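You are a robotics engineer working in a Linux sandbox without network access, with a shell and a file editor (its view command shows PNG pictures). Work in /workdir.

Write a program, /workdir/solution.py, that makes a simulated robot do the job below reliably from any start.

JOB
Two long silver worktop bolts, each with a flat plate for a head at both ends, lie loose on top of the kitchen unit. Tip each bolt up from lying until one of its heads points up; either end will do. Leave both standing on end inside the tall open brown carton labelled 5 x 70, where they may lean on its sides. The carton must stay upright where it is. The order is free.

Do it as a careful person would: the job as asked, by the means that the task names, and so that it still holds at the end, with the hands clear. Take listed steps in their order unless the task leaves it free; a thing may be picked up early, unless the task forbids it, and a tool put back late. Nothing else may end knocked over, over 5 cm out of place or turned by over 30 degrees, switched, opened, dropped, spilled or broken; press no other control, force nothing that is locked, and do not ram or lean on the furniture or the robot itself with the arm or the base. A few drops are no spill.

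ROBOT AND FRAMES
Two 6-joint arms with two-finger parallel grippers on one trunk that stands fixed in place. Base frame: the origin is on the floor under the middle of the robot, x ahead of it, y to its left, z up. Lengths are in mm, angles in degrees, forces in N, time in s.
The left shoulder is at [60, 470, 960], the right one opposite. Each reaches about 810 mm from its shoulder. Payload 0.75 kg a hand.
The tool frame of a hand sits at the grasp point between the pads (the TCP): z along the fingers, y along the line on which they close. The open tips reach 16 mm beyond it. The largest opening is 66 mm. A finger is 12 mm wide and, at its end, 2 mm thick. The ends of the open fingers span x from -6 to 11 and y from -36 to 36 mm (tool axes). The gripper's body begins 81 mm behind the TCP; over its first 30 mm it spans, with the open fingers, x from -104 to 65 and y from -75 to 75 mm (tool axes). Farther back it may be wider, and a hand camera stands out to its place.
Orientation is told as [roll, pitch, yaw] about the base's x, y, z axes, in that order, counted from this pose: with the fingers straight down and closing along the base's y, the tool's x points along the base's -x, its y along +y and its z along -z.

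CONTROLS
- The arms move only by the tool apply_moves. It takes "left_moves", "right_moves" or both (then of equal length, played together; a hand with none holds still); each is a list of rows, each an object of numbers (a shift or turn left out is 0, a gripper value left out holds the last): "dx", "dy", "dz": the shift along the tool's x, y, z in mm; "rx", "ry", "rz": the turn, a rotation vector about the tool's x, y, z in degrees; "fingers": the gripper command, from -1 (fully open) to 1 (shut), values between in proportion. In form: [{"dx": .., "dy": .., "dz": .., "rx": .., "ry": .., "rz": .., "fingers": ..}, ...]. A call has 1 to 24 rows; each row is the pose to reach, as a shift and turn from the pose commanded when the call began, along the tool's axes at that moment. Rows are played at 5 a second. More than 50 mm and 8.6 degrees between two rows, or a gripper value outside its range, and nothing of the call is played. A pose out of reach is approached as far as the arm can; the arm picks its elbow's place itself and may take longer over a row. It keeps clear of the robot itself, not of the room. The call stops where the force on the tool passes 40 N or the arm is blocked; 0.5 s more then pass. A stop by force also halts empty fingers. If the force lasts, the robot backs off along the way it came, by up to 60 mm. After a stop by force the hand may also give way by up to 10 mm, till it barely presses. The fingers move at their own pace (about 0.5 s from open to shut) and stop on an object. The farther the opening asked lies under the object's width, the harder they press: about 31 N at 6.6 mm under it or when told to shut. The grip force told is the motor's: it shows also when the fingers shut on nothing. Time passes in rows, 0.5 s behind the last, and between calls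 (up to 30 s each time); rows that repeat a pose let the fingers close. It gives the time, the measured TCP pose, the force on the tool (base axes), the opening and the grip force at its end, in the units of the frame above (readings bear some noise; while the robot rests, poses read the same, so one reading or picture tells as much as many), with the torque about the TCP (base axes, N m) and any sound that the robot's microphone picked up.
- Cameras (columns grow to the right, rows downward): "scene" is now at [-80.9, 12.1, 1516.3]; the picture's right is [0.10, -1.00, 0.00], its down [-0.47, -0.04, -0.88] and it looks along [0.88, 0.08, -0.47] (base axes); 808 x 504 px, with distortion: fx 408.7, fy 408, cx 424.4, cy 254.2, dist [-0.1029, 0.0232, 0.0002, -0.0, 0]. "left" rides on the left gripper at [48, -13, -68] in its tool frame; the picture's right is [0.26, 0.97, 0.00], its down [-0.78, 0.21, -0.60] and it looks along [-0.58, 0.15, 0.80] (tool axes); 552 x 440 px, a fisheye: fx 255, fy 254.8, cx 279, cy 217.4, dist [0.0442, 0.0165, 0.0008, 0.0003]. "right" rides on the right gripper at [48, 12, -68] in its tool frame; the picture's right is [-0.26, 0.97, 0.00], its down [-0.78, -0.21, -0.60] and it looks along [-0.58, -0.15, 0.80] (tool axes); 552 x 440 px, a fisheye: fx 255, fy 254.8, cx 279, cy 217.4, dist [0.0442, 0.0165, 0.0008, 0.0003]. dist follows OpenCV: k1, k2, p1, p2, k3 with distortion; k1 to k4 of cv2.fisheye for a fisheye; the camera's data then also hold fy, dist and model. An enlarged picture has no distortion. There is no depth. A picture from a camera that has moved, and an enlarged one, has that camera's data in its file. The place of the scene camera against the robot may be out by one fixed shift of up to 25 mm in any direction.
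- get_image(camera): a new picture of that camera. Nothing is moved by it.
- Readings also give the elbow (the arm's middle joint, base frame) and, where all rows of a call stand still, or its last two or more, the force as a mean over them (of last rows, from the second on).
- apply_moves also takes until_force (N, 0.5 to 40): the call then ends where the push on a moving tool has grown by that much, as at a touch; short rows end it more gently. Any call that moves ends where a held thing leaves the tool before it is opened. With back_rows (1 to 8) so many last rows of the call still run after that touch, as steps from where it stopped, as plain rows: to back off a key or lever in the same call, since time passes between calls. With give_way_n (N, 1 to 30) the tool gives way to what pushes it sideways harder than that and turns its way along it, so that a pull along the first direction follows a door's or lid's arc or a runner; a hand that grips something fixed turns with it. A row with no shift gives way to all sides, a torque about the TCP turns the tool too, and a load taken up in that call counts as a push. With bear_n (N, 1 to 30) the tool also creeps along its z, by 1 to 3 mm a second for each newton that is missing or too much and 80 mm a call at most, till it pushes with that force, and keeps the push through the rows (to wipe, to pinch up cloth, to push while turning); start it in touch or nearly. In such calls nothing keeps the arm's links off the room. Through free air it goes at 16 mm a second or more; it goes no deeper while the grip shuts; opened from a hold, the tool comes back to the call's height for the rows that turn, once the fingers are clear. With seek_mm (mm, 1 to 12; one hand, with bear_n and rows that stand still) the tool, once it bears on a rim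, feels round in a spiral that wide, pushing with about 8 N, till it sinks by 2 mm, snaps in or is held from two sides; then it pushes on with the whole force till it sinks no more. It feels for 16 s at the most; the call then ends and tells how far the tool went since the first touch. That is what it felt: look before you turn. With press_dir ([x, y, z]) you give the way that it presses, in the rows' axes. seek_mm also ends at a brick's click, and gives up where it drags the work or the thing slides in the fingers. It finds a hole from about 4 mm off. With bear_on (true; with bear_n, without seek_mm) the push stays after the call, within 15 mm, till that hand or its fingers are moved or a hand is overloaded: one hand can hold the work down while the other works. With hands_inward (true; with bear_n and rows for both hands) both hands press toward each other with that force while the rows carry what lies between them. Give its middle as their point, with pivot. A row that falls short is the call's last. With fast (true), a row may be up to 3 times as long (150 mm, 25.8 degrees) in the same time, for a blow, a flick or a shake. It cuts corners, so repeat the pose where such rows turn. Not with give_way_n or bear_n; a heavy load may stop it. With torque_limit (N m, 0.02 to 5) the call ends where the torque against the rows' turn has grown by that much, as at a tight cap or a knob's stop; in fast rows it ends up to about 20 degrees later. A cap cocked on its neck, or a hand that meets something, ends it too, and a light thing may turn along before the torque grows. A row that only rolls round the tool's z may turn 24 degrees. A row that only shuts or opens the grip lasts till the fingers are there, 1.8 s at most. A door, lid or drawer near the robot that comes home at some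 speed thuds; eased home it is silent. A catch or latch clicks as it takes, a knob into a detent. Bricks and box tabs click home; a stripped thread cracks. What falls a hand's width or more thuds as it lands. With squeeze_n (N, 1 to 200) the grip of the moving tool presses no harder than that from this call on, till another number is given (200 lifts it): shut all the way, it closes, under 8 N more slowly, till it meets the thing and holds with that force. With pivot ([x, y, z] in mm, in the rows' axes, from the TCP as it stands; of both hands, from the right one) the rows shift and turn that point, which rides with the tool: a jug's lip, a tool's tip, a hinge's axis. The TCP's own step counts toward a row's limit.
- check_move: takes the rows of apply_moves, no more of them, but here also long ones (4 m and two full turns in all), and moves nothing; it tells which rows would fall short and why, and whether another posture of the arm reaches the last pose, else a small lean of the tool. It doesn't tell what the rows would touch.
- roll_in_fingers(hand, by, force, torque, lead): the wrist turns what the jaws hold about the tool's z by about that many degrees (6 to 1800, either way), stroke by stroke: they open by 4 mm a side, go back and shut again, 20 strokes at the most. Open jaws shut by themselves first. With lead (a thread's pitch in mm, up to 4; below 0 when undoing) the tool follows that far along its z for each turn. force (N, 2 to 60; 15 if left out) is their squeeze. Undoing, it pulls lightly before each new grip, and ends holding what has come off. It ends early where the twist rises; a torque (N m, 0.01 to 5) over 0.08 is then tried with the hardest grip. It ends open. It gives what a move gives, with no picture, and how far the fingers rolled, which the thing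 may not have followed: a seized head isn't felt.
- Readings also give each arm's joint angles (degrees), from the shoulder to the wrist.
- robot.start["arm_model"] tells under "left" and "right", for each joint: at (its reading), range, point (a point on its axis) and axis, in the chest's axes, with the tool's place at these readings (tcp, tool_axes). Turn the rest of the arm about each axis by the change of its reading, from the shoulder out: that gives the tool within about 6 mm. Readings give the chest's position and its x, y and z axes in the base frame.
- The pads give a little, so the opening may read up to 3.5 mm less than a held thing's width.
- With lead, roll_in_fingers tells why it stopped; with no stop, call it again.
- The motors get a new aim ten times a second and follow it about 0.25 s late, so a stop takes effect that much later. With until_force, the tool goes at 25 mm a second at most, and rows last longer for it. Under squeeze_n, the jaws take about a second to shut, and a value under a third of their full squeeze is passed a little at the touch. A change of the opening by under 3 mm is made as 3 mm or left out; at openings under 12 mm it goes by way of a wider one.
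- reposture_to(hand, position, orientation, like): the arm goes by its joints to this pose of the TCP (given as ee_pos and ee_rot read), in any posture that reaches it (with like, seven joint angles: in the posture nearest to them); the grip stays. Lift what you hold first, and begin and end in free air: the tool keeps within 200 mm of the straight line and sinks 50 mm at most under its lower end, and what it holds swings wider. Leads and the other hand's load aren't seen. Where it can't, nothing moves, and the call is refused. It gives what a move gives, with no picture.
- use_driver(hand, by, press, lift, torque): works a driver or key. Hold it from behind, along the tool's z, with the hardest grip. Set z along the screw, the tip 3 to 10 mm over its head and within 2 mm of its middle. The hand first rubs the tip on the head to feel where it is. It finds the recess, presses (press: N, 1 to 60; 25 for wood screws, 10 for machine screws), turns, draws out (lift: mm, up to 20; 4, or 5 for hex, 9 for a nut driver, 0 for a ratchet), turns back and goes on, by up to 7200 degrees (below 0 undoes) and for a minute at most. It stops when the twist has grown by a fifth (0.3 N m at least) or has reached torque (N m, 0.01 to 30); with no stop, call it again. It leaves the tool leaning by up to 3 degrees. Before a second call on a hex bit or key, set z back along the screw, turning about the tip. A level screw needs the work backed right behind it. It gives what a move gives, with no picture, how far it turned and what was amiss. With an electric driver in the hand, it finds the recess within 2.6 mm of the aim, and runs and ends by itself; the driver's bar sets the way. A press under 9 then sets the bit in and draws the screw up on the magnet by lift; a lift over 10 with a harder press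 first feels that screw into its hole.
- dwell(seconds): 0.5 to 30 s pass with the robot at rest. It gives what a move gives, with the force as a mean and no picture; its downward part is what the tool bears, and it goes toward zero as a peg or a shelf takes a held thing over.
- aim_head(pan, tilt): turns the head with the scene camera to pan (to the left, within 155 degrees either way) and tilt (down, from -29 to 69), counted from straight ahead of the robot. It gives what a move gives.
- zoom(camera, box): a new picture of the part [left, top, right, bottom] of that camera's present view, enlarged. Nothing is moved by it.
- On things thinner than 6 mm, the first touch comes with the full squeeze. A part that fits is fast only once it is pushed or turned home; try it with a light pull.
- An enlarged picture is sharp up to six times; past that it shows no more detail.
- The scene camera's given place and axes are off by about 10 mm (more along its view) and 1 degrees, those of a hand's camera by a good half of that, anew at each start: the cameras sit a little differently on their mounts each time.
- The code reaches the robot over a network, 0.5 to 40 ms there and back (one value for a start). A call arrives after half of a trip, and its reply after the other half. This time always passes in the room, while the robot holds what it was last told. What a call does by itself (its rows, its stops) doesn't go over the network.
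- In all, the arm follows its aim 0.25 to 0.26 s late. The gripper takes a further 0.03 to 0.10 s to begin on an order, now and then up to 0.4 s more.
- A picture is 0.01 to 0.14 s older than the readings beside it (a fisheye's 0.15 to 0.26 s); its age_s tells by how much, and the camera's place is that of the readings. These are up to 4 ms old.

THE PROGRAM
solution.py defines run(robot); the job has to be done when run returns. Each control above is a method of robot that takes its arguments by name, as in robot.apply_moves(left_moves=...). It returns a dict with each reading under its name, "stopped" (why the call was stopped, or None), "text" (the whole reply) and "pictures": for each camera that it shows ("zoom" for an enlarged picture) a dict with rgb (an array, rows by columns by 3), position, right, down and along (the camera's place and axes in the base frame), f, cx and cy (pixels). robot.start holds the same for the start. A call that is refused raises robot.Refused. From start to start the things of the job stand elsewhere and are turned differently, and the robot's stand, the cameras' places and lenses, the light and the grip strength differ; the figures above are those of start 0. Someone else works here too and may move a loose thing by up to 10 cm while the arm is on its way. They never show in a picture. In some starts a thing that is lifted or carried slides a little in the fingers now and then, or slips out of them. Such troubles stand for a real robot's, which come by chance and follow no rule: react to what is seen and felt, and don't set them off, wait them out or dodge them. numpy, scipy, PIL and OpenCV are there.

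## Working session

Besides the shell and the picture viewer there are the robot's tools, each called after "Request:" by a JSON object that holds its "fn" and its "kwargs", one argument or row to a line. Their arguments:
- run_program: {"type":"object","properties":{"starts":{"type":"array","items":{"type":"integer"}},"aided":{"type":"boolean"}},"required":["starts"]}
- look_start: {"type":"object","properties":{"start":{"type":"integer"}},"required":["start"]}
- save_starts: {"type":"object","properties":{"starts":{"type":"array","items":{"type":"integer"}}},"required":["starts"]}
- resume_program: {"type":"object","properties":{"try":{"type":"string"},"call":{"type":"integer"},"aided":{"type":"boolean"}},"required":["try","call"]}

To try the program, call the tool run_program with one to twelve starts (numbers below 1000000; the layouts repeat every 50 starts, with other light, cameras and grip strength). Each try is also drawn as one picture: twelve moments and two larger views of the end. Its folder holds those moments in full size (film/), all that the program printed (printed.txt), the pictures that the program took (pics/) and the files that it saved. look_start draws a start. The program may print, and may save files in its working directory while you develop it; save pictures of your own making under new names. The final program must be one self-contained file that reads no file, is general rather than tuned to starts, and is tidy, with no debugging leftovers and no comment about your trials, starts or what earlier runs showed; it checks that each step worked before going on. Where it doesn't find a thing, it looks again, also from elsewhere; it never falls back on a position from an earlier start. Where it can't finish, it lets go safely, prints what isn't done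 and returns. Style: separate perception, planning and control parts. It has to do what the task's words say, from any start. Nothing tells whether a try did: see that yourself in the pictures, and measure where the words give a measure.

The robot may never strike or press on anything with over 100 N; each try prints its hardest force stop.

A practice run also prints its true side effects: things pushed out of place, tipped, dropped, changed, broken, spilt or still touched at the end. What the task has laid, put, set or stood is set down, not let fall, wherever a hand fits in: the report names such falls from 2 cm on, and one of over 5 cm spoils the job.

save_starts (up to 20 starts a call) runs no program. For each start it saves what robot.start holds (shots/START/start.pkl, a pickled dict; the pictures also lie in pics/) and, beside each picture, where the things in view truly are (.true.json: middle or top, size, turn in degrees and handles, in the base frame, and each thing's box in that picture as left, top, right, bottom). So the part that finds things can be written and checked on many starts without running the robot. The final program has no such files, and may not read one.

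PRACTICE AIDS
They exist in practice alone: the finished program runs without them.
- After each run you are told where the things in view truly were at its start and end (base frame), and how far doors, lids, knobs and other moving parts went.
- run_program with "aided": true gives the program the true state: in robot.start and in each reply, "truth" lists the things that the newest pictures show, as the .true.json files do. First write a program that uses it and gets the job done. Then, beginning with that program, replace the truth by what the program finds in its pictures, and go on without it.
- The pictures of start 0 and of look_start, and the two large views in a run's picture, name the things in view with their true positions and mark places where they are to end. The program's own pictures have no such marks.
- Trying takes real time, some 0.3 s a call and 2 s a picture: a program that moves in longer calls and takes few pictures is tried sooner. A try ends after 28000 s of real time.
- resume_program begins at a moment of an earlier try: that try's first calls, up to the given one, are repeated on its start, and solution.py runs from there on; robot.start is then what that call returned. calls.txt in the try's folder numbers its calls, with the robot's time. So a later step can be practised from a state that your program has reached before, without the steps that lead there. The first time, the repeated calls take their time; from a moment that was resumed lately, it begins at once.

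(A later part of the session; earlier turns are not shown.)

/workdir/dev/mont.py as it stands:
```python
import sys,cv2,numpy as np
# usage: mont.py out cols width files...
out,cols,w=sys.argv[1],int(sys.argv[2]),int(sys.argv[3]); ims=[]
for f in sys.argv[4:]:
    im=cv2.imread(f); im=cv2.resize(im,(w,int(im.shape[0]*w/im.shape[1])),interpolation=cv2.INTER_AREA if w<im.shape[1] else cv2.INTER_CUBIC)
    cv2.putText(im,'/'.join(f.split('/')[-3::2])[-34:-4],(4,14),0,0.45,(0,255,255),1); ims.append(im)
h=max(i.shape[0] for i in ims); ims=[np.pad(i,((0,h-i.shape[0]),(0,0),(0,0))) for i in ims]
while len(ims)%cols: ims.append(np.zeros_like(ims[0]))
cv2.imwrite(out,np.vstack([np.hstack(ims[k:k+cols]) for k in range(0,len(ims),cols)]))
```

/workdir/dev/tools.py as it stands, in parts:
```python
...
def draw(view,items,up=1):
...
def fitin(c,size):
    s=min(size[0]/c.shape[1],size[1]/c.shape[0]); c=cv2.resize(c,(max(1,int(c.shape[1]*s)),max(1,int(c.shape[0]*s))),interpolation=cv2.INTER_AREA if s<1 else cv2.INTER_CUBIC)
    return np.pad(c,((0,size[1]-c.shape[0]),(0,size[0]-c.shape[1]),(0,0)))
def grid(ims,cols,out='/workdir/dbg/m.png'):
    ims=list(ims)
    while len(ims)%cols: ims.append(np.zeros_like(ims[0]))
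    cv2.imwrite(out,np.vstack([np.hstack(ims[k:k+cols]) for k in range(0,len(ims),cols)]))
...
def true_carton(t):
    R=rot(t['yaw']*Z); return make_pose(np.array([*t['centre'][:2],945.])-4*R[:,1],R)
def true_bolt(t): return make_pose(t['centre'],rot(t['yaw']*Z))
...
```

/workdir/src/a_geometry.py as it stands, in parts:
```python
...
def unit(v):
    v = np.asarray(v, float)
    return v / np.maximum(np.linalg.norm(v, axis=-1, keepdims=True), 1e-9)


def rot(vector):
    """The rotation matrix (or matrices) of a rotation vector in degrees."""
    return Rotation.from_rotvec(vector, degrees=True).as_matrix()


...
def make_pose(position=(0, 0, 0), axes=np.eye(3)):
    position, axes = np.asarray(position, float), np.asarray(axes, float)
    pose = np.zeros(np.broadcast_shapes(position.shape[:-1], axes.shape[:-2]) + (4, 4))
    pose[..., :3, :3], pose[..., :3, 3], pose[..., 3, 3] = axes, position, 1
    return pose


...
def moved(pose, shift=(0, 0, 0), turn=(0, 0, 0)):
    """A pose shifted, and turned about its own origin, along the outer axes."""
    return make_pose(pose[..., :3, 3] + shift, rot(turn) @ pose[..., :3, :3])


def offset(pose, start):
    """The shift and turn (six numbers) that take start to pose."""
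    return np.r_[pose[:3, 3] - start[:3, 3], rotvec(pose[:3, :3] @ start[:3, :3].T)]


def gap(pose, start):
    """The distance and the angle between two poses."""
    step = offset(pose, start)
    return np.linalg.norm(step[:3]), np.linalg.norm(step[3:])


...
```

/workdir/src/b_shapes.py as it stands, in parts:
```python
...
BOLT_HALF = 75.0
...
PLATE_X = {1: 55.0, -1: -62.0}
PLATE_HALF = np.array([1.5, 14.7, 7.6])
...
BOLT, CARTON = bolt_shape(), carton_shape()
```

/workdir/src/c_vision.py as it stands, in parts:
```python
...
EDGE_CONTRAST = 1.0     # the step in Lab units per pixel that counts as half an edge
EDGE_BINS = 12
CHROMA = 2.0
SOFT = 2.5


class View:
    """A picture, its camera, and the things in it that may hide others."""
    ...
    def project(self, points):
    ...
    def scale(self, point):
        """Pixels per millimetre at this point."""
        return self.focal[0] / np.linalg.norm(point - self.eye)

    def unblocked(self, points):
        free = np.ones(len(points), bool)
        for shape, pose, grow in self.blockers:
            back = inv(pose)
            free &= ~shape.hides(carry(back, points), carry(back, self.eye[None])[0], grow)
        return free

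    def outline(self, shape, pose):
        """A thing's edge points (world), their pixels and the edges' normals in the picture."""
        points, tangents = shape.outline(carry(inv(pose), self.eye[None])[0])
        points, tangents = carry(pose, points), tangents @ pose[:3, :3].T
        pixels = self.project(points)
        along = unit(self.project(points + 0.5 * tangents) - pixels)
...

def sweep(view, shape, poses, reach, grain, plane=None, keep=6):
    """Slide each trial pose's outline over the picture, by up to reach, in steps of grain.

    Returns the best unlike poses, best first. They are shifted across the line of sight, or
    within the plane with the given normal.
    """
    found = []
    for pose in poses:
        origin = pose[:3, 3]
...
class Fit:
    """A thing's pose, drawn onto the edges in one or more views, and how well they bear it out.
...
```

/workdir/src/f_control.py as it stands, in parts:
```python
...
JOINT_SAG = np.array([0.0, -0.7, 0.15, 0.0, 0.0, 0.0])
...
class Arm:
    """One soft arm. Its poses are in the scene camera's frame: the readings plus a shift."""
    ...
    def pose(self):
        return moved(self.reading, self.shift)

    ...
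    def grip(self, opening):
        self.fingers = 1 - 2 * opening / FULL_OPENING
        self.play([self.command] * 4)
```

Request:
{"fn": "run_program", "kwargs": {
  "starts": [2,9],
  "aided": true
}}

```text
start 2: the program ran to its end; ended at 52 s after 52 calls; force stops 1, the hardest at 46 N; side effects: worktop bolt is still touched; picture: runs/009_start2/film.png
truly, at the start (base frame, mm): worktop bolt middle [390.0, -356.0, 953.0], turned 86.0 degrees; open box of five by seventy screws middle [375.0, -191.0, 1048.0], turned -65.0 degrees; worktop bolt middle [358.0, 7.0, 953.0], turned 83.0 degrees; brass screw middle [370.0, -521.0, 949.0], turned -90.0 degrees; hob unit top drawer middle [467.0, 642.0, 817.0], slid to 0.0 (shut 0.0, open 400.0)
truly, at the end (base frame, mm): worktop bolt middle [341.0, -337.0, 953.0], turned 90.0 degrees; open box of five by seventy screws middle [375.0, -191.0, 1048.0], turned -65.0 degrees; worktop bolt middle [360.0, 70.0, 1119.0], turned -61.0 degrees; brass screw middle [370.0, -521.0, 949.0], turned -90.0 degrees; east base cupboard right door middle [289.0, -398.0, 555.0], turned to 0.0 degrees (shut 0.0, open 100.0); jointing biscuit middle [528.0, -291.0, 562.0], turned -46.0 degrees
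truly, parts that move: hob unit top drawer slides from 0 (shut) to 400 (open) mm: 0 at the start, 0 to 0 on the way, 0 at the end; east base cupboard left door turns from 0 (shut) to 100 (open) degrees: 0 at the start, 0 to 0 on the way, 0 at the end; east base cupboard right door turns from 0 (shut) to 100 (open) degrees: 0 at the start, 0 to 0 on the way, 0 at the end
t frame [ 1.7  0.6  4.3 -0.4 -0.5  0. ]
width 5.0
leftshut score 0.74 [-1.5 -1.  -1.3 -0.3  0.4  0.5]
lift miss [-1.5  0.2  0.6  0.1  0.4 -0.1] 5.0
leftup score 0.77 [ 0.2 -0.1 -0.1  0.2  0.1 -0.2]
{'name': 'worktop bolt', 'centre': [356.0, 6.0, 993.0], 'size': [150.0, 30.0, 16.0], 'yaw': 83.0, 'tilt': 0, 'foot_top_z': [985.0, 1002.0]}
leftup2 score 0.73 [ 0.2 -0.1  3.3  1.5 -0.4 -0.6]
{'name': 'worktop bolt', 'centre': [356.0, 5.0, 999.0], 'size': [150.0, 30.0, 16.0], 'yaw': 83.0, 'tilt': 0, 'foot_top_z': [990.0, 1007.0]}
joints [ -44.7   28.6   26.3  -20.6  107.9 -136.2] [-53.   -8.6  96.3  -0.   27.2   0. ] 17.22566048011576
miss [-3.8  1.7  1.4  0.3  0.1 -0.2] 5.0
lefthang score 0.75 [-0.2 -0.2  0.5  0.5  0.3  0. ]
{'name': 'worktop bolt', 'centre': [361.0, 69.0, 1119.0], 'size': [150.0, 30.0, 16.0], 'yaw': -36.0, 'tilt': 89, 'foot_top_z': [1043.0, 1194.0]}
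right end -1 margin 31.258580977392754
miss [ 0.7  1.4 -3.4  0.4  0.7 -0.3]
miss [ 0.8 -0.  -2.8  0.3  0.8 -0.1]
right110 score 0.65 [-4.7  1.  -1.9  1.5 -0.5  0.5]
miss [ 0.1  0.4 -3.4  0.1  0.6  0.1]
right45 score 0.11 [ 6.1 -1.5  0.1 -0.1  0.   1.1]
miss [-0.1  0.9 -2.   0.2  0.3 -0.1]
settled [-0.6 -2.4  1.2 -0.4 -0.3  0.2]
right18 score 0.06 [ 4.6 -8.  -0.2  0.1  0.   1.3]
down miss [-3.  -1.4  6.8  0.2 -0.2 -0.1] [-10.9  -3.7  21.4]
right0 score 0.07 [-5.3 -0.8 -0.2  0.1 -0.2 -0.3]
hand in bolt frame [-0.4 -2.8  5.2 -0.1 -0.1  0.2]
the right arm was stopped: clock: 52.0
left_ee_pos: [352.9, 77.2, 1194.7]
left_ee_rot: [1.5, -65.2, -54.5]
left_ft_force: [0.2, 2.5, -3.8]
left_mean force: [5.93, -6.91, 1.5]
left_wrist_torque: [-0.36, -0.17, -0.04]
left_grip_width: 5.0
left_grip_force: 24.9
left_joint angles: [53.5, -9.5, 0.0, 97.1, -1.4, 27.3, 0.8]
left_elbow: [64.8, 462.8, 1266.1]
right_ee_pos: [390.3, -443.2, 961.6]
right_ee_rot: [0.3, 27.1, -90.8]
right_ft_force: [1.6, -0.2, 1.4]
right_mean force: [-13.31, -4.34, 21.53]
right_wrist_torque: [0.02, -0.15, -0.13]
right_grip_width: 6.0
right_grip_force: 0.0
right_joint angles: [-11.1, 0.0, 0.0, 113.8, 28.1, 73.2, 69.8]
right_elbow: [118.0, -481.0, 1260.0]
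right joints allow a turn about the tool's z of: [100.0, -240.0]
chest position: [-0.1, -0.1, 960.2]
chest axes: [[1.0, 0.0001, 0.0], [-0.0001, 1.0, 0.0], [0.0, 0.0, 1.0]]
head pan, tilt: [-18.3, 38.1]
stops so far: 1, the hardest at 46 N
stopped in row 1 (right hand): the force on the tool passed its limit at 46 N (the readings are from after the stop); the commanded pose is now the measured one

start 9: the program ran to its end; ended at 69 s after 62 calls; force stops 0; side effects: worktop bolt is still touched; picture: runs/009_start9/film.png
truly, at the start (base frame, mm): worktop bolt middle [425.0, -268.0, 953.0], turned -55.0 degrees; open box of five by seventy screws middle [444.0, -105.0, 1047.0], turned -111.0 degrees; worktop bolt middle [436.0, 107.0, 953.0], turned 129.0 degrees; brass screw middle [420.0, -371.0, 949.0], turned -90.0 degrees; hob unit top drawer middle [517.0, 592.0, 817.0], slid to 0.0 (shut 0.0, open 400.0)
truly, at the end (base frame, mm): worktop bolt middle [415.0, -278.0, 1155.0], turned -54.0 degrees; open box of five by seventy screws middle [444.0, -105.0, 1047.0], turned -111.0 degrees; worktop bolt middle [420.0, 56.0, 953.0], turned 116.0 degrees; brass screw middle [420.0, -371.0, 949.0], turned -90.0 degrees
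truly, parts that move: hob unit top drawer slides from 0 (shut) to 400 (open) mm: 0 at the start, 0 to 0 on the way, 0 at the end; east base cupboard right door turns from 0 (shut) to 100 (open) degrees: 0 at the start, 0 to 0 on the way, 0 at the end
6  0.3 -0.   0.1 -0.8]
{'name': 'worktop bolt', 'centre': [420.0, 56.0, 953.0], 'size': [150.0, 30.0, 16.0], 'yaw': 116.0, 'tilt': 0, 'foot_top_z': [945.0, 961.0]}
joints [ -38.5    3.6   66.5   -6.9   83.  -166.5] [-41.7 -16.9 106.5  -0.   25.4  -0. ] 15.35197104897636
miss [-1.9 -0.2 -0.2  0.5 -0.1 -0.2] 0.0
lefthang score 0.08 [ 0.2 -0.5 -0.5 -0.3 -0.1 -0.1]
{'name': 'worktop bolt', 'centre': [420.0, 56.0, 953.0], 'size': [150.0, 30.0, 16.0], 'yaw': 116.0, 'tilt': 0, 'foot_top_z': [945.0, 961.0]}
right end 1 margin 13.891464553586772
miss [ 2.5  0.8 -5.3 -0.4  0.9  0.1]
miss [ 2.6 -0.8 -7.6 -0.7  1.   0.1]
right110 score 0.62 [ 1.8 -4.9 -9.8 -1.  -2.9  1.3]
miss [ 0.8 -0.4 -5.2 -0.4  0.7  0. ]
right45 score 0.65 [-5.2  0.3 -1.9 -0.   0.6  0.3]
miss [ 0.6  0.3 -4.9 -0.3  0.6  0.3]
settled [-0.8 -0.4 -1.   0.1  0.2  0.1]
right18 score 0.64 [-1.6  1.   0.2 -0.5  0.2  0.3]
down miss [ 1.1 -4.2  5.3 -0.1 -0.7 -0. ] [16.7 -1.4 17.2]
right0 score 0.61 [-0.3  0.3  0.  -0.3  0.2  0.2]
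hand in bolt frame [ 4.6 -1.9  2.9  0.8 -0.3 -0.3]
width 5.2
rightshut score 0.53 [-2.8 -0.9  1.3  0.4 -0.  -1.8]
lift miss [-1.2 -0.7 -1.5 -0.1  0.3  0.1] 5.0
rightup score 0.65 [-0.8  0.   0.9  0.5  0.3  0.5]
{'name': 'worktop bolt', 'centre': [420.0, -271.0, 990.0], 'size': [150.0, 30.0, 16.0], 'yaw': -56.0, 'tilt': 4, 'foot_top_z': [979.0, 1001.0]}
rightup2 score 0.66 [-0.2 -0.8  1.6  0.3 -0.1  0.5]
{'name': 'worktop bolt', 'centre': [421.0, -271.0, 993.0], 'size': [150.0, 30.0, 16.0], 'yaw': -56.0, 'tilt': 4, 'foot_top_z': [981.0, 1005.0]}
the right arm was stopped: clock: 69.0
left_ee_pos: [391.9, 170.4, 1183.3]
left_ee_rot: [0.8, -65.1, -42.8]
left_ft_force: [2.5, -3.8, 1.1]
left_wrist_torque: [0.18, 0.1, 0.02]
left_grip_width: 0.0
left_grip_force: 15.5
left_joint angles: [42.1, -17.6, 0.0, 107.0, -0.3, 25.6, -0.1]
left_elbow: [35.0, 493.1, 1264.2]
right_ee_pos: [459.5, -334.1, 1161.1]
right_ee_rot: [0.9, 22.1, -52.7]
right_ft_force: [-25.8, -3.8, -20.2]
right_wrist_torque: [0.05, -0.43, -0.17]
right_grip_width: 5.0
right_grip_force: 21.4
right_joint angles: [9.5, 25.9, 0.0, 35.8, 24.8, 125.5, 75.6]
right_elbow: [242.0, -439.1, 1204.0]
right hand out of reach, approached as far as the arm can: row 12 (row 12: joint 5 at its end (1 is at the shoulder); short by 14.0 mm and 0.0 degrees)
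right joints allow a turn about the tool's z of: [100.0, -250.0]
chest position: [-0.0, 0.1, 960.1]
chest axes: [[1.0, 0.0, 0.0], [0.0, 1.0, 0.0], [0.0, 0.0, 1.0]]
head pan, tilt: [-9.4, 38.0]
```

```bash
cd /workdir; cut -c1-200 runs/009_start2/printed.txt | head -16; echo; cut -c1-200 runs/009_start9/printed.txt | head -22; ls runs/009_start2/pics
```

```text
left end 1 margin 40.815569596800515
miss [ 0.4 -0.4 -8.3  1.1  0.1  0.1]
miss [ 1.4 -0.2 -8.8  1.3  0.1 -0. ]
left110 score 0.53 [-1.2 -4.2  3.8  0.9 -0.8 -2. ]
miss [  0.2   1.4 -12.7   1.4   0.6   0.2]
left45 score 0.67 [-1.6  1.7 -0.5 -0.2 -0.2  0.7]
miss [ 0.4  1.  -9.3  1.2  0.5 -0.2]
settled [-0.1  0.3  0.2 -0.  -0.  -0. ]
left18 score 0.71 [ 0.5 -0.3 -1.5 -0.6  0.5  0.2]
down miss [-0.5  1.4  6.1 -0.  -0.2  0.2] [ 3.1 -2.1  6.2]
left0 score 0.69 [ 0.1 -0.4  0.5 -0.5  0.3  0.2]
hand in bolt frame [ 1.7  0.6  4.3 -0.4 -0.5  0. ]
width 5.0
leftshut score 0.74 [-1.5 -1.  -1.3 -0.3  0.4  0.5]
lift miss [-1.5  0.2  0.6  0.1  0.4 -0.1] 5.0
leftup score 0.77 [ 0.2 -0.1 -0.1  0.2  0.1 -0.2]

left end 1 margin 5.5414134925927385
miss [ 1.5 -0.3 -5.6  1.   0.7 -0.2]
miss [ 0.9  0.5 -6.7  1.1  0.3 -0.2]
left110 score 0.64 [ 0.  -9.2  3.6 -2.3 -1.8  0.1]
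miss [ 0.1  0.9 -6.8  1.   0.4  0.1]
left45 score 0.1 [ 3.2  3.6  0.2  0.   0.4 -1.5]
miss [ 0.5  1.  -5.5  1.   0.1 -0.2]
settled [-0.6  0.2 -0.7  0.   0.2  0.1]
left18 score 0.1 [-1.4  9.3  0.4  0.3  0.  -1.1]
down miss [-0.1  0.1  3.3 -0.5  0.1  0.2] [ 0.9 -2.  12.2]
left0 score 0.15 [-5.4 -0.9  2.2  0.1  1.3  0.7]
hand in bolt frame [-2.3 -5.8 -1.9 -0.5  1.2 -0.6]
width 0.0
leftshut score 0.11 [-2.2 -0.8  0.2  0.1  0.   0. ]
lift miss [-1.6  0.9 -1.7  0.2  0.1  0.1] 0.0
leftup score 0.07 [ 3.7  2.1 -0.2 -0.  -0.   0.2]
{'name': 'worktop bolt', 'centre': [420.0, 56.0, 953.0], 'size': [150.0, 30.0, 16.0], 'yaw': 116.0, 'tilt': 0, 'foot_top_z': [945.0, 961.0]}
leftup2 score 0.09 [ 1.   0.6  0.3 -0.   0.1 -0.8]
{'name': 'worktop bolt', 'centre': [420.0, 56.0, 953.0], 'size': [150.0, 30.0, 16.0], 'yaw': 116.0, 'tilt': 0, 'foot_top_z': [945.0, 961.0]}
joints [ -38.5    3.6   66.5   -6.9   83.  -166.5] [-41.7 -16.9 106.5  -0.   25.4  -0. ] 15.35197104897636
miss [-1.9 -0.2 -0.2  0.5 -0.1 -0.2] 0.0
lefthang score 0.08 [ 0.2 -0.5 -0.5 -0.3 -0.1 -0.1]
000_left.json
000_left.png
000_right.json
000_right.png
000_scene.json
000_scene.png
004_scene.json
004_scene.png
006_left.json
006_left.png
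007_zoom.json
007_zoom.png
009_left.json
009_left.png
010_zoom.json
010_zoom.png
015_left.json
015_left.png
016_zoom.json
016_zoom.png
018_left.json
018_left.png
019_zoom.json
019_zoom.png
021_left.json
021_left.png
022_zoom.json
022_zoom.png
025_left.json
025_left.png
026_zoom.json
026_zoom.png
027_scene.json
027_scene.png
028_zoom.json
028_zoom.png
031_left.json
031_left.png
032_zoom.json
032_zoom.png
036_left.json
036_left.png
037_zoom.json
037_zoom.png
038_scene.json
038_scene.png
039_zoom.json
039_zoom.png
041_scene.json
041_scene.png
043_right.json
043_right.png
044_zoom.json
044_zoom.png
046_right.json
046_right.png
047_zoom.json
047_zoom.png
053_right.json
053_right.png
054_zoom.json
054_zoom.png
056_right.json
056_right.png
057_zoom.json
057_zoom.png
```

View /workdir/runs/009_start2/film.png

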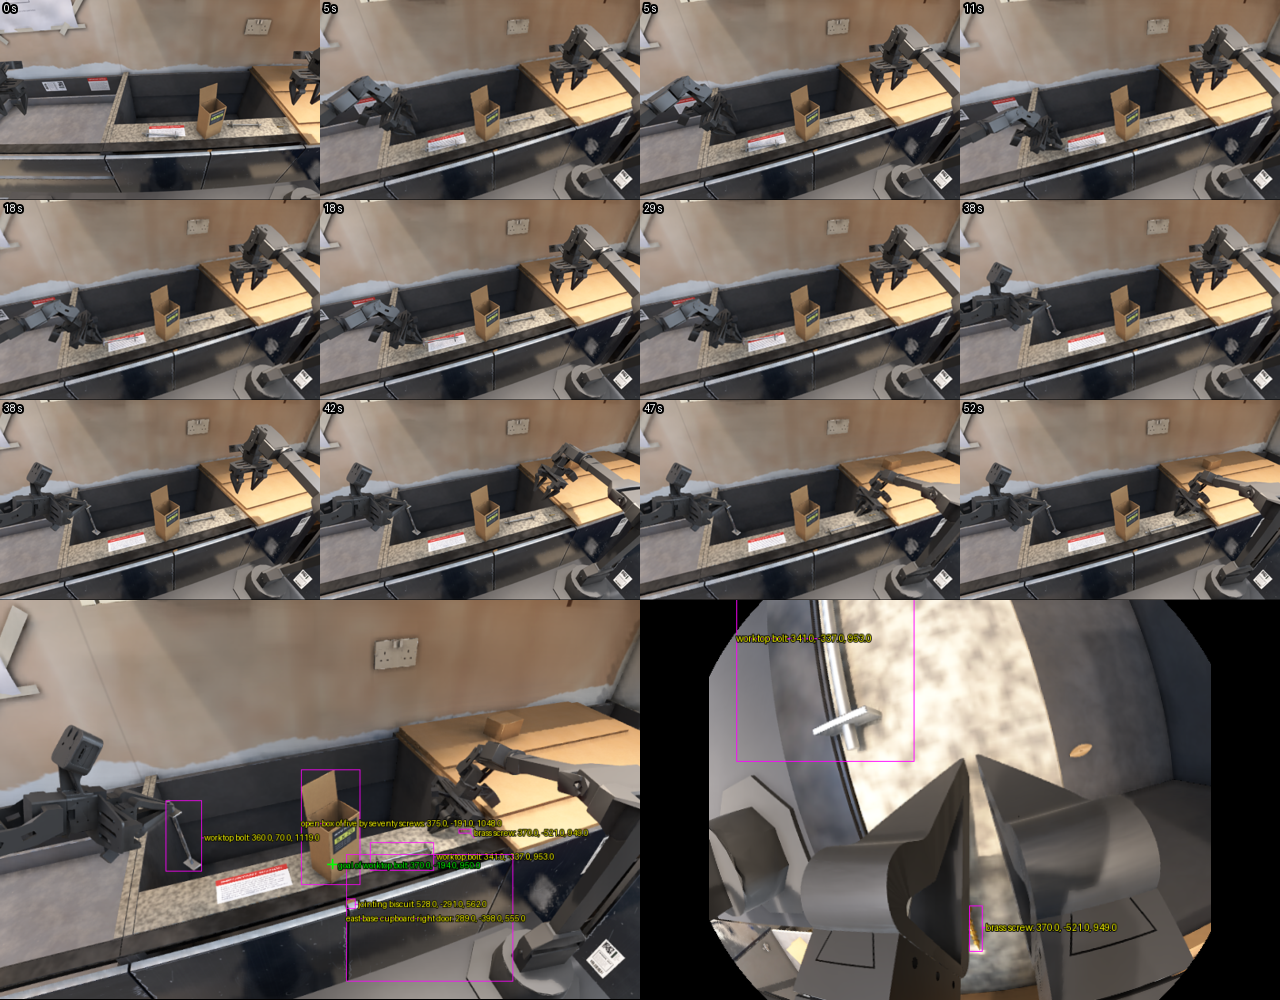

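```bash
cd /workdir; python dev/mont.py dbg/m.png 3 552 runs/009_start2/pics/{019_zoom,022_zoom,026_zoom,028_zoom,036_left,039_zoom}.png
```

```text
(no output)
```

View /workdir/dbg/m.png

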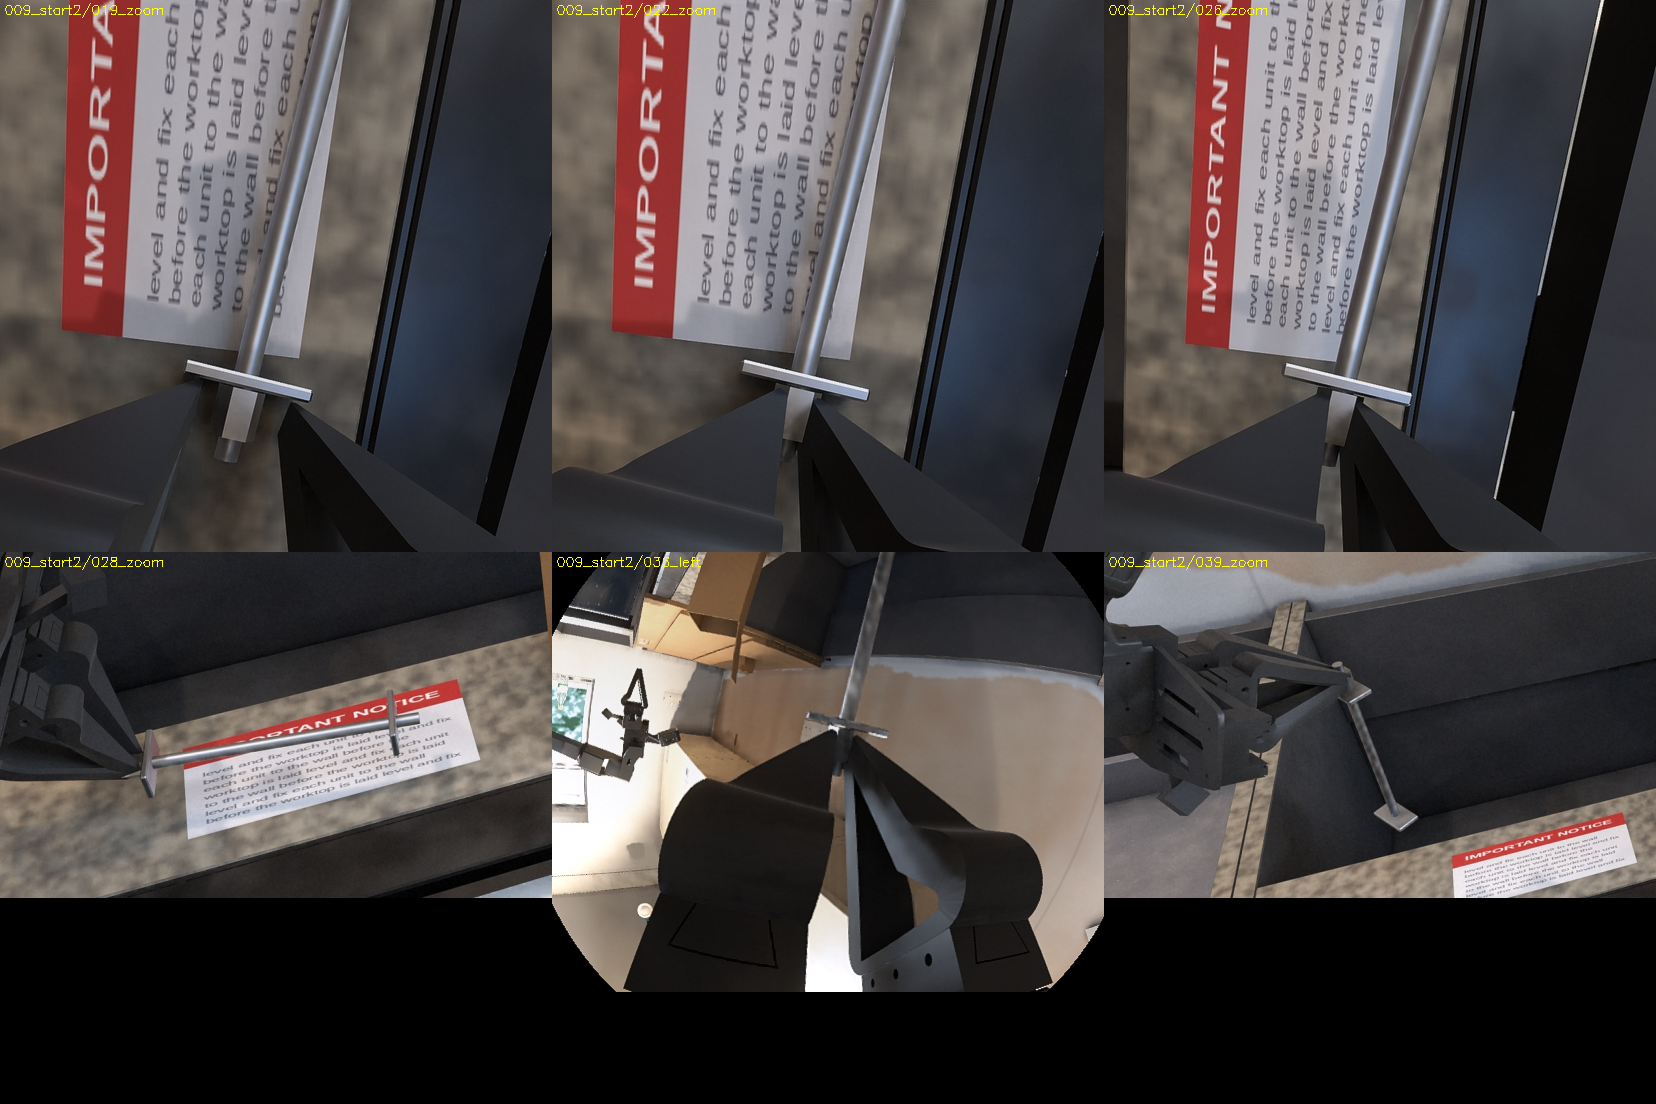

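```bash
cd /workdir
python - <<'EOF'
import re
p='src/c_vision.py'; s=open(p).read()
s=s.replace('''EDGE_BINS = 12
CHROMA = 2.0
SOFT = 2.5
''','''EDGE_BINS = 12          # edge directions that are told apart
CHROMA = 2.0            # weight of colour against brightness
SOFT = 2.5              # changes wider than so many pixels are shading, not edges
''')
s=s.replace('''        """Pixels per millimetre at this point."""
        return self.focal[0] / np.linalg.norm(point - self.eye)
''','''        """Pixels per millimetre at this point."""
        sight = point - self.eye
        return self.focal[0] / (np.linalg.norm(sight) if self.fisheye else sight @ self.pose[:3, 2])

    def from_above(self, centre, reach, scale):
        """A square of the level plane through centre, redrawn as if looked straight down on."""
        steps = np.arange(-reach, reach, 1 / scale)
        spots = self.project(centre - steps[:, None, None] * X - steps[:, None] * Y)
        rgb = cv2.remap(self.rgb, spots.astype(np.float32), None, cv2.INTER_CUBIC,
                        borderMode=cv2.BORDER_REPLICATE)
        sight = centre - self.eye
        return View(dict(rgb=rgb, position=self.eye, right=-Y, down=-X, along=-Z,
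                         f=-scale * sight[2], cx=scale * (reach + sight[1]),
                         cy=scale * (reach + sight[0])))
''')
s=s.replace('''def sweep(view, shape, poses, reach, grain, plane=None, keep=6):''','''def sweep(view, shape, poses, reach, grain, plane=None, keep=6):''')
open(p,'w').write(s)
EOF
cat > dev/t8.py <<'EOF'
from tools import *
def carton_guesses(view):
    seeds=[make_pose([x,y,z],rot(a*Z)) for x in (380,520) for y in range(-450,451,150) for z in (930,) for a in range(0,360,15)]
    return sweep(view,CARTON,seeds,85,3.5,Z,12)
ims=[]
for s in range(30):
    st=pickle.load(open(f'../shots/{s}/start.pkl','rb')); v=View(st['pictures']['scene'])
    tj=json.load(open(glob.glob(f'../shots/{s}/pics/*scene.true.json')[0]))
    tj=tj if isinstance(tj,list) else tj['things']
    T=true_carton([t for t in tj if 'box' in t['name']][0]); t0=time.time()
    c=carton_guesses(v); t1=time.time()
    fs=sorted([Fit(CARTON,[v],P,[40,40,40,1,1,10],reaches=(3,2,1.5,1,1)) for P in c],key=lambda f:-f.score)
    near=[np.linalg.norm(v.project(f.pose[:3,3]+70*Z)-v.project(T[:3,3]+70*Z))<30 for f in fs]
    print(s,offset(fs[0].pose,T).round(0),round(fs[0].score,2),''.join('x' if n else '.' for n in near),[round(f.score,2) for f,n in zip(fs,near) if not n][:1],round(t1-t0,1),round(time.time()-t1,1),flush=True)
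EOF
cd dev; python t8.py
```

```text
0 [ 7. -0.  2. -0. -1. -0.] 0.8 xxxxxxxxxx.. [np.float64(0.16)] 0.5 0.1
1 [ 24. -10.  -5.  -0.   0.   1.] 0.77 x...x.x..... [np.float64(0.6)] 0.5 0.2
2 [-10.   8.   7.  -1.   0.   3.] 0.7 xxxxxxxx.xx. [np.float64(0.27)] 0.4 0.1
3 [ -5.  -2. -22.  -0.   0.  -0.] 0.74 xxxxxxx.xxxx [np.float64(0.29)] 0.3 0.1
4 [20. 13. 15.  1. -0. -1.] 0.85 x..xxxx...xx [np.float64(0.69)] 0.4 0.1
5 [ 2. 12.  3.  0. -0. -0.] 0.72 x.xx..x..xx. [np.float64(0.66)] 0.5 0.1
6 [ -3.   8. -22.  -0.   0.   1.] 0.87 xx.xxx..xxx. [np.float64(0.54)] 0.6 0.1
7 [-20.  -8.   5.   1.  -0.  -1.] 0.84 xxxxx.....x. [np.float64(0.57)] 0.5 0.1
8 [-15. -27.   3.  -0.  -0.  -1.] 0.8 xxxx.....xx. [np.float64(0.53)] 0.4 0.1
9 [  65.   -7.   15.    2.    1. -172.] 0.71 .x..x.x..x.. [np.float64(0.71)] 0.5 0.1
10 [-17. -22.   8.   0.   0.  -1.] 0.79 xxxxxxx.x... [np.float64(0.27)] 0.4 0.1
11 [ 14.   2. -30.   0.  -0. -78.] 0.56 xxxxxxxxxx.. [np.float64(0.23)] 0.4 0.1
12 [ 9. 16. -8. -0.  0.  2.] 0.63 xx.xx...x.x. [np.float64(0.47)] 0.4 0.1
13 [4. 4. 1. 0. 0. 1.] 0.81 x.xx.x....x. [np.float64(0.63)] 0.5 0.1
14 [ -5.   8. -16.  -1.   0.   0.] 0.8 xxxxxxxx.xxx [np.float64(0.44)] 0.4 0.1
15 [-23. -27.   3.  -1.   1.   1.] 0.83 xxx.xxxxxx.. [np.float64(0.57)] 0.3 0.1
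16 [-10.  22.   6.  -0.  -0.  -1.] 0.78 xxxx.xxxx.x. [np.float64(0.66)] 0.3 0.1
17 [ 4. -9.  5.  0.  0.  1.] 0.75 xxxxx.x.xxx. [np.float64(0.43)] 0.3 0.1
18 [ 10.   3. -17.  -1.  -1.   0.] 0.71 xxx...xx.x.. [np.float64(0.46)] 0.4 0.1
19 [-10.  -0.  -8.  -1.  -0.   1.] 0.82 xx.xx..xxxxx [np.float64(0.56)] 0.3 0.1
20 [ 121.  -37.  -26.    2.   -0. -178.] 0.67 .x...x.xx... [np.float64(0.67)] 0.3 0.1
21 [21.  7. -4. -0.  0.  1.] 0.79 xxx.xx..xxxx [np.float64(0.54)] 0.3 0.1
22 [  2. -16.   5.  -0.  -0.   1.] 0.73 xxxxx.x....x [np.float64(0.44)] 0.4 0.1
23 [-2. 17. 16. -1. -0. -1.] 0.76 x.....xxx... [np.float64(0.63)] 0.3 0.1
24 [-7. 23. -4.  0.  0.  0.] 0.81 xxxx.xx..... [np.float64(0.44)] 0.4 0.1
25 [ -7. -18. -13.  -0.   0.   1.] 0.84 xxxxxxxx.... [np.float64(0.33)] 0.4 0.1
26 [-40.   4.   1.   0.   1.   1.] 0.7 xxxxx.xxxx.x [np.float64(0.42)] 0.4 0.1
27 [17.  9. -4.  0. -0. -0.] 0.81 xx.xxx....x. [np.float64(0.49)] 0.3 0.1
28 [-20.  24.  14.  -0.   1.   2.] 0.79 x..xxx...... [np.float64(0.79)] 0.3 0.1
29 [  6. -12.  -1.   0.   0.   0.] 0.76 xxxxx.x....x [np.float64(0.37)] 0.3 0.1
```

```bash
cd /workdir; cat > src/d_finders.py <<'EOF'


def best_fit(shape, views, starts, spread, prior=None):
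    """The best of several fits, or None. A fit that shows little of the thing counts less."""
    fits = [Fit(shape, views, start, spread, prior) for start in starts]
    return max(fits, key=lambda fit: fit.score, default=None)


def guess_cartons(view):
    """Places at worktop height, within the arms' reach, whose outline is like the carton's."""
    seeds = [make_pose([x, y, 930], rot(yaw * Z)) for x in (300, 440, 580)
             for y in range(-450, 451, 150) for yaw in range(0, 360, 15)]
    fits = [Fit(CARTON, [view], pose, [40, 40, 40, 1, 1, 10], reaches=(3, 2, 1.5, 1, 1))
            for pose in sweep(view, CARTON, seeds, 85, 3.5, Z, 16)]
    return [fit.pose for fit in sorted(fits, key=lambda fit: -fit.score)]


def fit_carton(view, place):
    """The upright carton near this place, however it is turned."""
    sight = unit(place + 70 * Z - view.eye)
    seeds = [make_pose(place + depth * sight, rot(yaw * Z))
             for yaw in range(0, 360, 6) for depth in (-90, -45, 0, 45)]
    return best_fit(CARTON, [view], sweep(view, CARTON, seeds, 70, 1.8, None, 16),
                    [40, 40, 40, 1, 1, 10])


def refit_carton(view, pose, reach):
    """The carton, if it still stands within reach of this pose."""
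    seeds = [moved(pose, turn=yaw * Z) for yaw in (-4, 0, 4)]
    return best_fit(CARTON, [view], sweep(view, CARTON, seeds, reach, 1.0, None, 3) + [pose],
                    [15, 15, 15, 2, 2, 6], pose)


def end_for_end(pose):
    """The pose of a bolt turned round, with its plates in the same two places."""
    return pose @ make_pose(sum(PLATE_X.values()) * X, rot(180 * Z))


def fit_lying_bolts(view, centre, reach):
    """Fits of bolts that lie within reach of centre on the level plane through it, best first."""
    fits = []
    for roll, height in ((0, PLATE_HALF[2]), (90, PLATE_HALF[1])):
        middle = centre + height * Z
        seeds = [make_pose(middle, rot(yaw * Z) @ rot(roll * X)) for yaw in range(0, 180, 3)]
        above = view.from_above(middle, reach + BOLT_HALF + 15, 1.3)
        for pose in sweep(above, BOLT, seeds, reach, 1.5, Z, 6):
            fits.append(best_fit(BOLT, [view], [pose, end_for_end(pose)], [10, 10, 3, 2, 2, 4]))
    return sorted(fits, key=lambda fit: -fit.score)
EOF
cat > dev/t9.py <<'EOF'
from tools import *
ims=[]
for f in sorted(glob.glob('../runs/00[78]_start*/data.pkl')):
    d=pickle.load(open(f,'rb')); th=d['start']['truth']
    T=true_carton([t for t in th if 'box' in t['name']][0])
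    sc=[x for x in d['data'] if x['tag']=='scene'][2]; cz=[x for x in d['data'] if x['tag']=='carton'][2]
    t0=time.time(); g=guess_cartons(View(sc['pic']))[0]; v=View(cz['pic']); c=fit_carton(v,g[:3,3])
    print(f[8:-9],'guess',offset(g,T).round(0),'fit',offset(c.pose,T).round(1),round(c.score,2),round(time.time()-t0,1))
    off=c.pose[:3,3]-T[:3,3]
    for x,dy in zip([x for x in d['data'] if x['tag']=='rail'],(230,-230)):
        v=View(x['pic']); v.blockers=[(CARTON,c.pose,2)]; t0=time.time()
        fs=fit_lying_bolts(v,c.pose[:3,3]+dy*Y,140)
        b=min([true_bolt(t) for t in x['truth'] if 'bolt' in t['name']],key=lambda P:np.linalg.norm(P[:3,3]-T[:3,3]-dy*Y))
        far=[round(float(q.score),2) for q in fs if np.linalg.norm(q.pose[:3,3]-b[:3,3]-off)>40][:2]
        print('    ',offset(fs[0].pose,moved(b,off)).round(1),round(fs[0].score,2),fs[0].count,far,round(time.time()-t0,1))
        ims.append(fitin(draw(v,[(BOLT,fs[0].pose)],1),(480,300)))
grid(ims,4)
EOF
cd dev; python t9.py
```

```text
007_start0 guess [ 4. -0.  0. -0. -1. -0.] fit [ 5.4 -0.9 -2.8 -0.3 -1.   0.2] 0.89 1.6
007_start1 guess [23. -8. -7. -0.  0.  1.] fit [23.6 -8.8 -9.4 -0.5 -0.1  0.8] 0.84 1.7
007_start3 guess [ -5.  -4. -23.  -0.   0.  -0.] fit [ -1.9  -4.5 -29.5  -0.1   0.3   0. ] 0.82 1.6
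007_start6 guess [  0.   8. -19.  -0.   0.   1.] fit [  0.6   6.6 -21.1  -0.7  -0.    0.9] 0.88 1.6
007_start7 guess [-18. -10.   8.   1.  -0.  -3.] fit [-16.   -9.5   5.6   0.6  -0.4  -0.7] 0.85 1.6
007_start8 guess [-14. -26.   3.  -0.  -0.  -1.] fit [-14.5 -27.3   1.7  -0.4  -0.3  -1.2] 0.89 1.7
008_start10 guess [-16. -23.   9.   0.   0.  -1.] fit [-15.3 -23.    5.4   0.3   0.3  -1. ] 0.84 1.5
     [ 2.7  0.6 -0.2  0.4 -0.2 -0.1] 0.78 182 [0.27, 0.26] 1.0
     [-2.1 -0.4 -1.5  0.8  0.1 -0.7] 0.63 174 [0.22, 0.19] 0.9
008_start11 guess [-21.  10.  -7.   0.  -0.   8.] fit [-12.   10.6 -16.3   0.3   0.8  -0.5] 0.85 1.7
     [ 3.3  0.4 -0.1  0.6  0.2 -0.7] 0.73 177 [0.1, 0.1] 0.9
     [-1.1 -0.1 -0.9  0.3 -0.1 -1.1] 0.69 173 [0.29, 0.27] 1.0
008_start12 guess [ 1. 16.  3.  0. -0.  1.] fit [ 2.  15.5 -0.8 -0.  -0.3  0.6] 0.85 1.6
     [-1.7 -0.4  1.1 -0.1 -1.1  0.9] 0.6 181 [0.31, 0.16] 1.1
     [ 0.4 -0.4  1.4  0.6 -0.3  1. ] 0.71 179 [0.52, 0.5] 1.0
008_start13 guess [ 2. 10. -1.  0.  0.  0.] fit [ 2.8  9.1 -3.1  0.2  0.1  0.4] 0.87 1.6
     [ 0.6  0.6 -0.6  0.5 -0.6  1.1] 0.67 173 [0.39, 0.35] 0.9
     [ 2.5  0.3 -0.7  0.  -0.8  0.4] 0.66 181 [0.39, 0.38] 1.0
008_start2 guess [-11.   9.   3.  -1.   1.   1.] fit [-9.6  7.3 -1.1 -1.2  1.2  0.8] 0.85 1.6
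     [-0.2  1.2 -2.5 -0.8 -0.7  0.2] 0.73 180 [0.44, 0.43] 1.0
     [ 3.2  0.7  0.2 -1.  -0.6 -0.1] 0.75 180 [0.36, 0.33] 1.0
008_start5 guess [-3. 13. 11. -0. -1. -0.] fit [-2.2 12.3  9.7 -0.1 -1.2 -0.3] 0.84 1.6
     [-1.1  0.   0.2 -0.2 -1.2  0.1] 0.58 186 [0.3, 0.29] 1.0
     [ 0.4 -0.1 -0.3 -0.4 -0.4 -0.4] 0.68 179 [0.14] 1.0
008_start56 guess [ 14. -11. -15.  -0.   0.   5.] fit [ -9.7 -12.7   3.7  -0.4  -0.3   1.1] 0.87 1.6
     [-3.8 -1.2 -0.8 -0.4 -0.5  1. ] 0.67 199 [0.34, 0.27] 0.8
     [ 3.6 -1.7 -0.8 -0.9 -0.4  0.4] 0.73 182 [0.27, 0.26] 1.0
008_start9 guess [  61.   -7.   15.    2.    1. -173.] fit [  56.    -6.6   13.9    0.6    1.  -172.2] 0.65 1.3
     [-70.2  22.5   0.4  -0.3  -0.6  -1.2] 0.66 179 [0.66, 0.33] 0.8
     [-76.3  23.3   0.5  -0.9  -1.4  -1.6] 0.61 174 [0.61, 0.35] 0.9
```

```bash
cd /workdir/dev; cat > t9b.py <<'EOF'
from tools import *
ims=[]
d=pickle.load(open('../runs/008_start9/data.pkl','rb')); th=d['start']['truth']
T=true_carton([t for t in th if 'box' in t['name']][0])
sc=[x for x in d['data'] if x['tag']=='scene'][2]; cz=[x for x in d['data'] if x['tag']=='carton'][2]
gs=guess_cartons(View(sc['pic'])); v=View(cz['pic'])
for g in gs[:2]:
    c=fit_carton(v,g[:3,3]); print(offset(g,T),offset(c.pose,T),c.score); ims.append(fitin(draw(v,[(CARTON,c.pose)]),(808,507)))
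for s,k in ((12,1),(2,0)):
    d=pickle.load(open(f'../runs/008_start{s}/data.pkl','rb')); th=d['start']['truth']
    T=true_carton([t for t in th if 'box' in t['name']][0]); cz=[x for x in d['data'] if x['tag']=='carton'][2]
    c=fit_carton(View(cz['pic']),T[:3,3]); x=[x for x in d['data'] if x['tag']=='rail'][k]; v=View(x['pic']); v.blockers=[(CARTON,c.pose,2)]
    fs=fit_lying_bolts(v,c.pose[:3,3]+(230,-230)[k]*Y,140); far=[q for q in fs if gap(q.pose,fs[0].pose)[0]>40]
    ims.append(fitin(draw(v,[(BOLT,far[0].pose)]),(808,507)))
grid(ims,2)
EOF
python t9b.py
```

```text
[  61.42   -7.36   15.11    2.06    0.88 -172.87] [  56.     -6.64   13.89    0.63    1.03 -172.23] 0.6513952944128775
[  53.35   -5.65    9.26    0.49    1.14 -172.37] [  59.58   -7.43   14.68    1.49    0.81 -172.27] 0.6407839148923439
```

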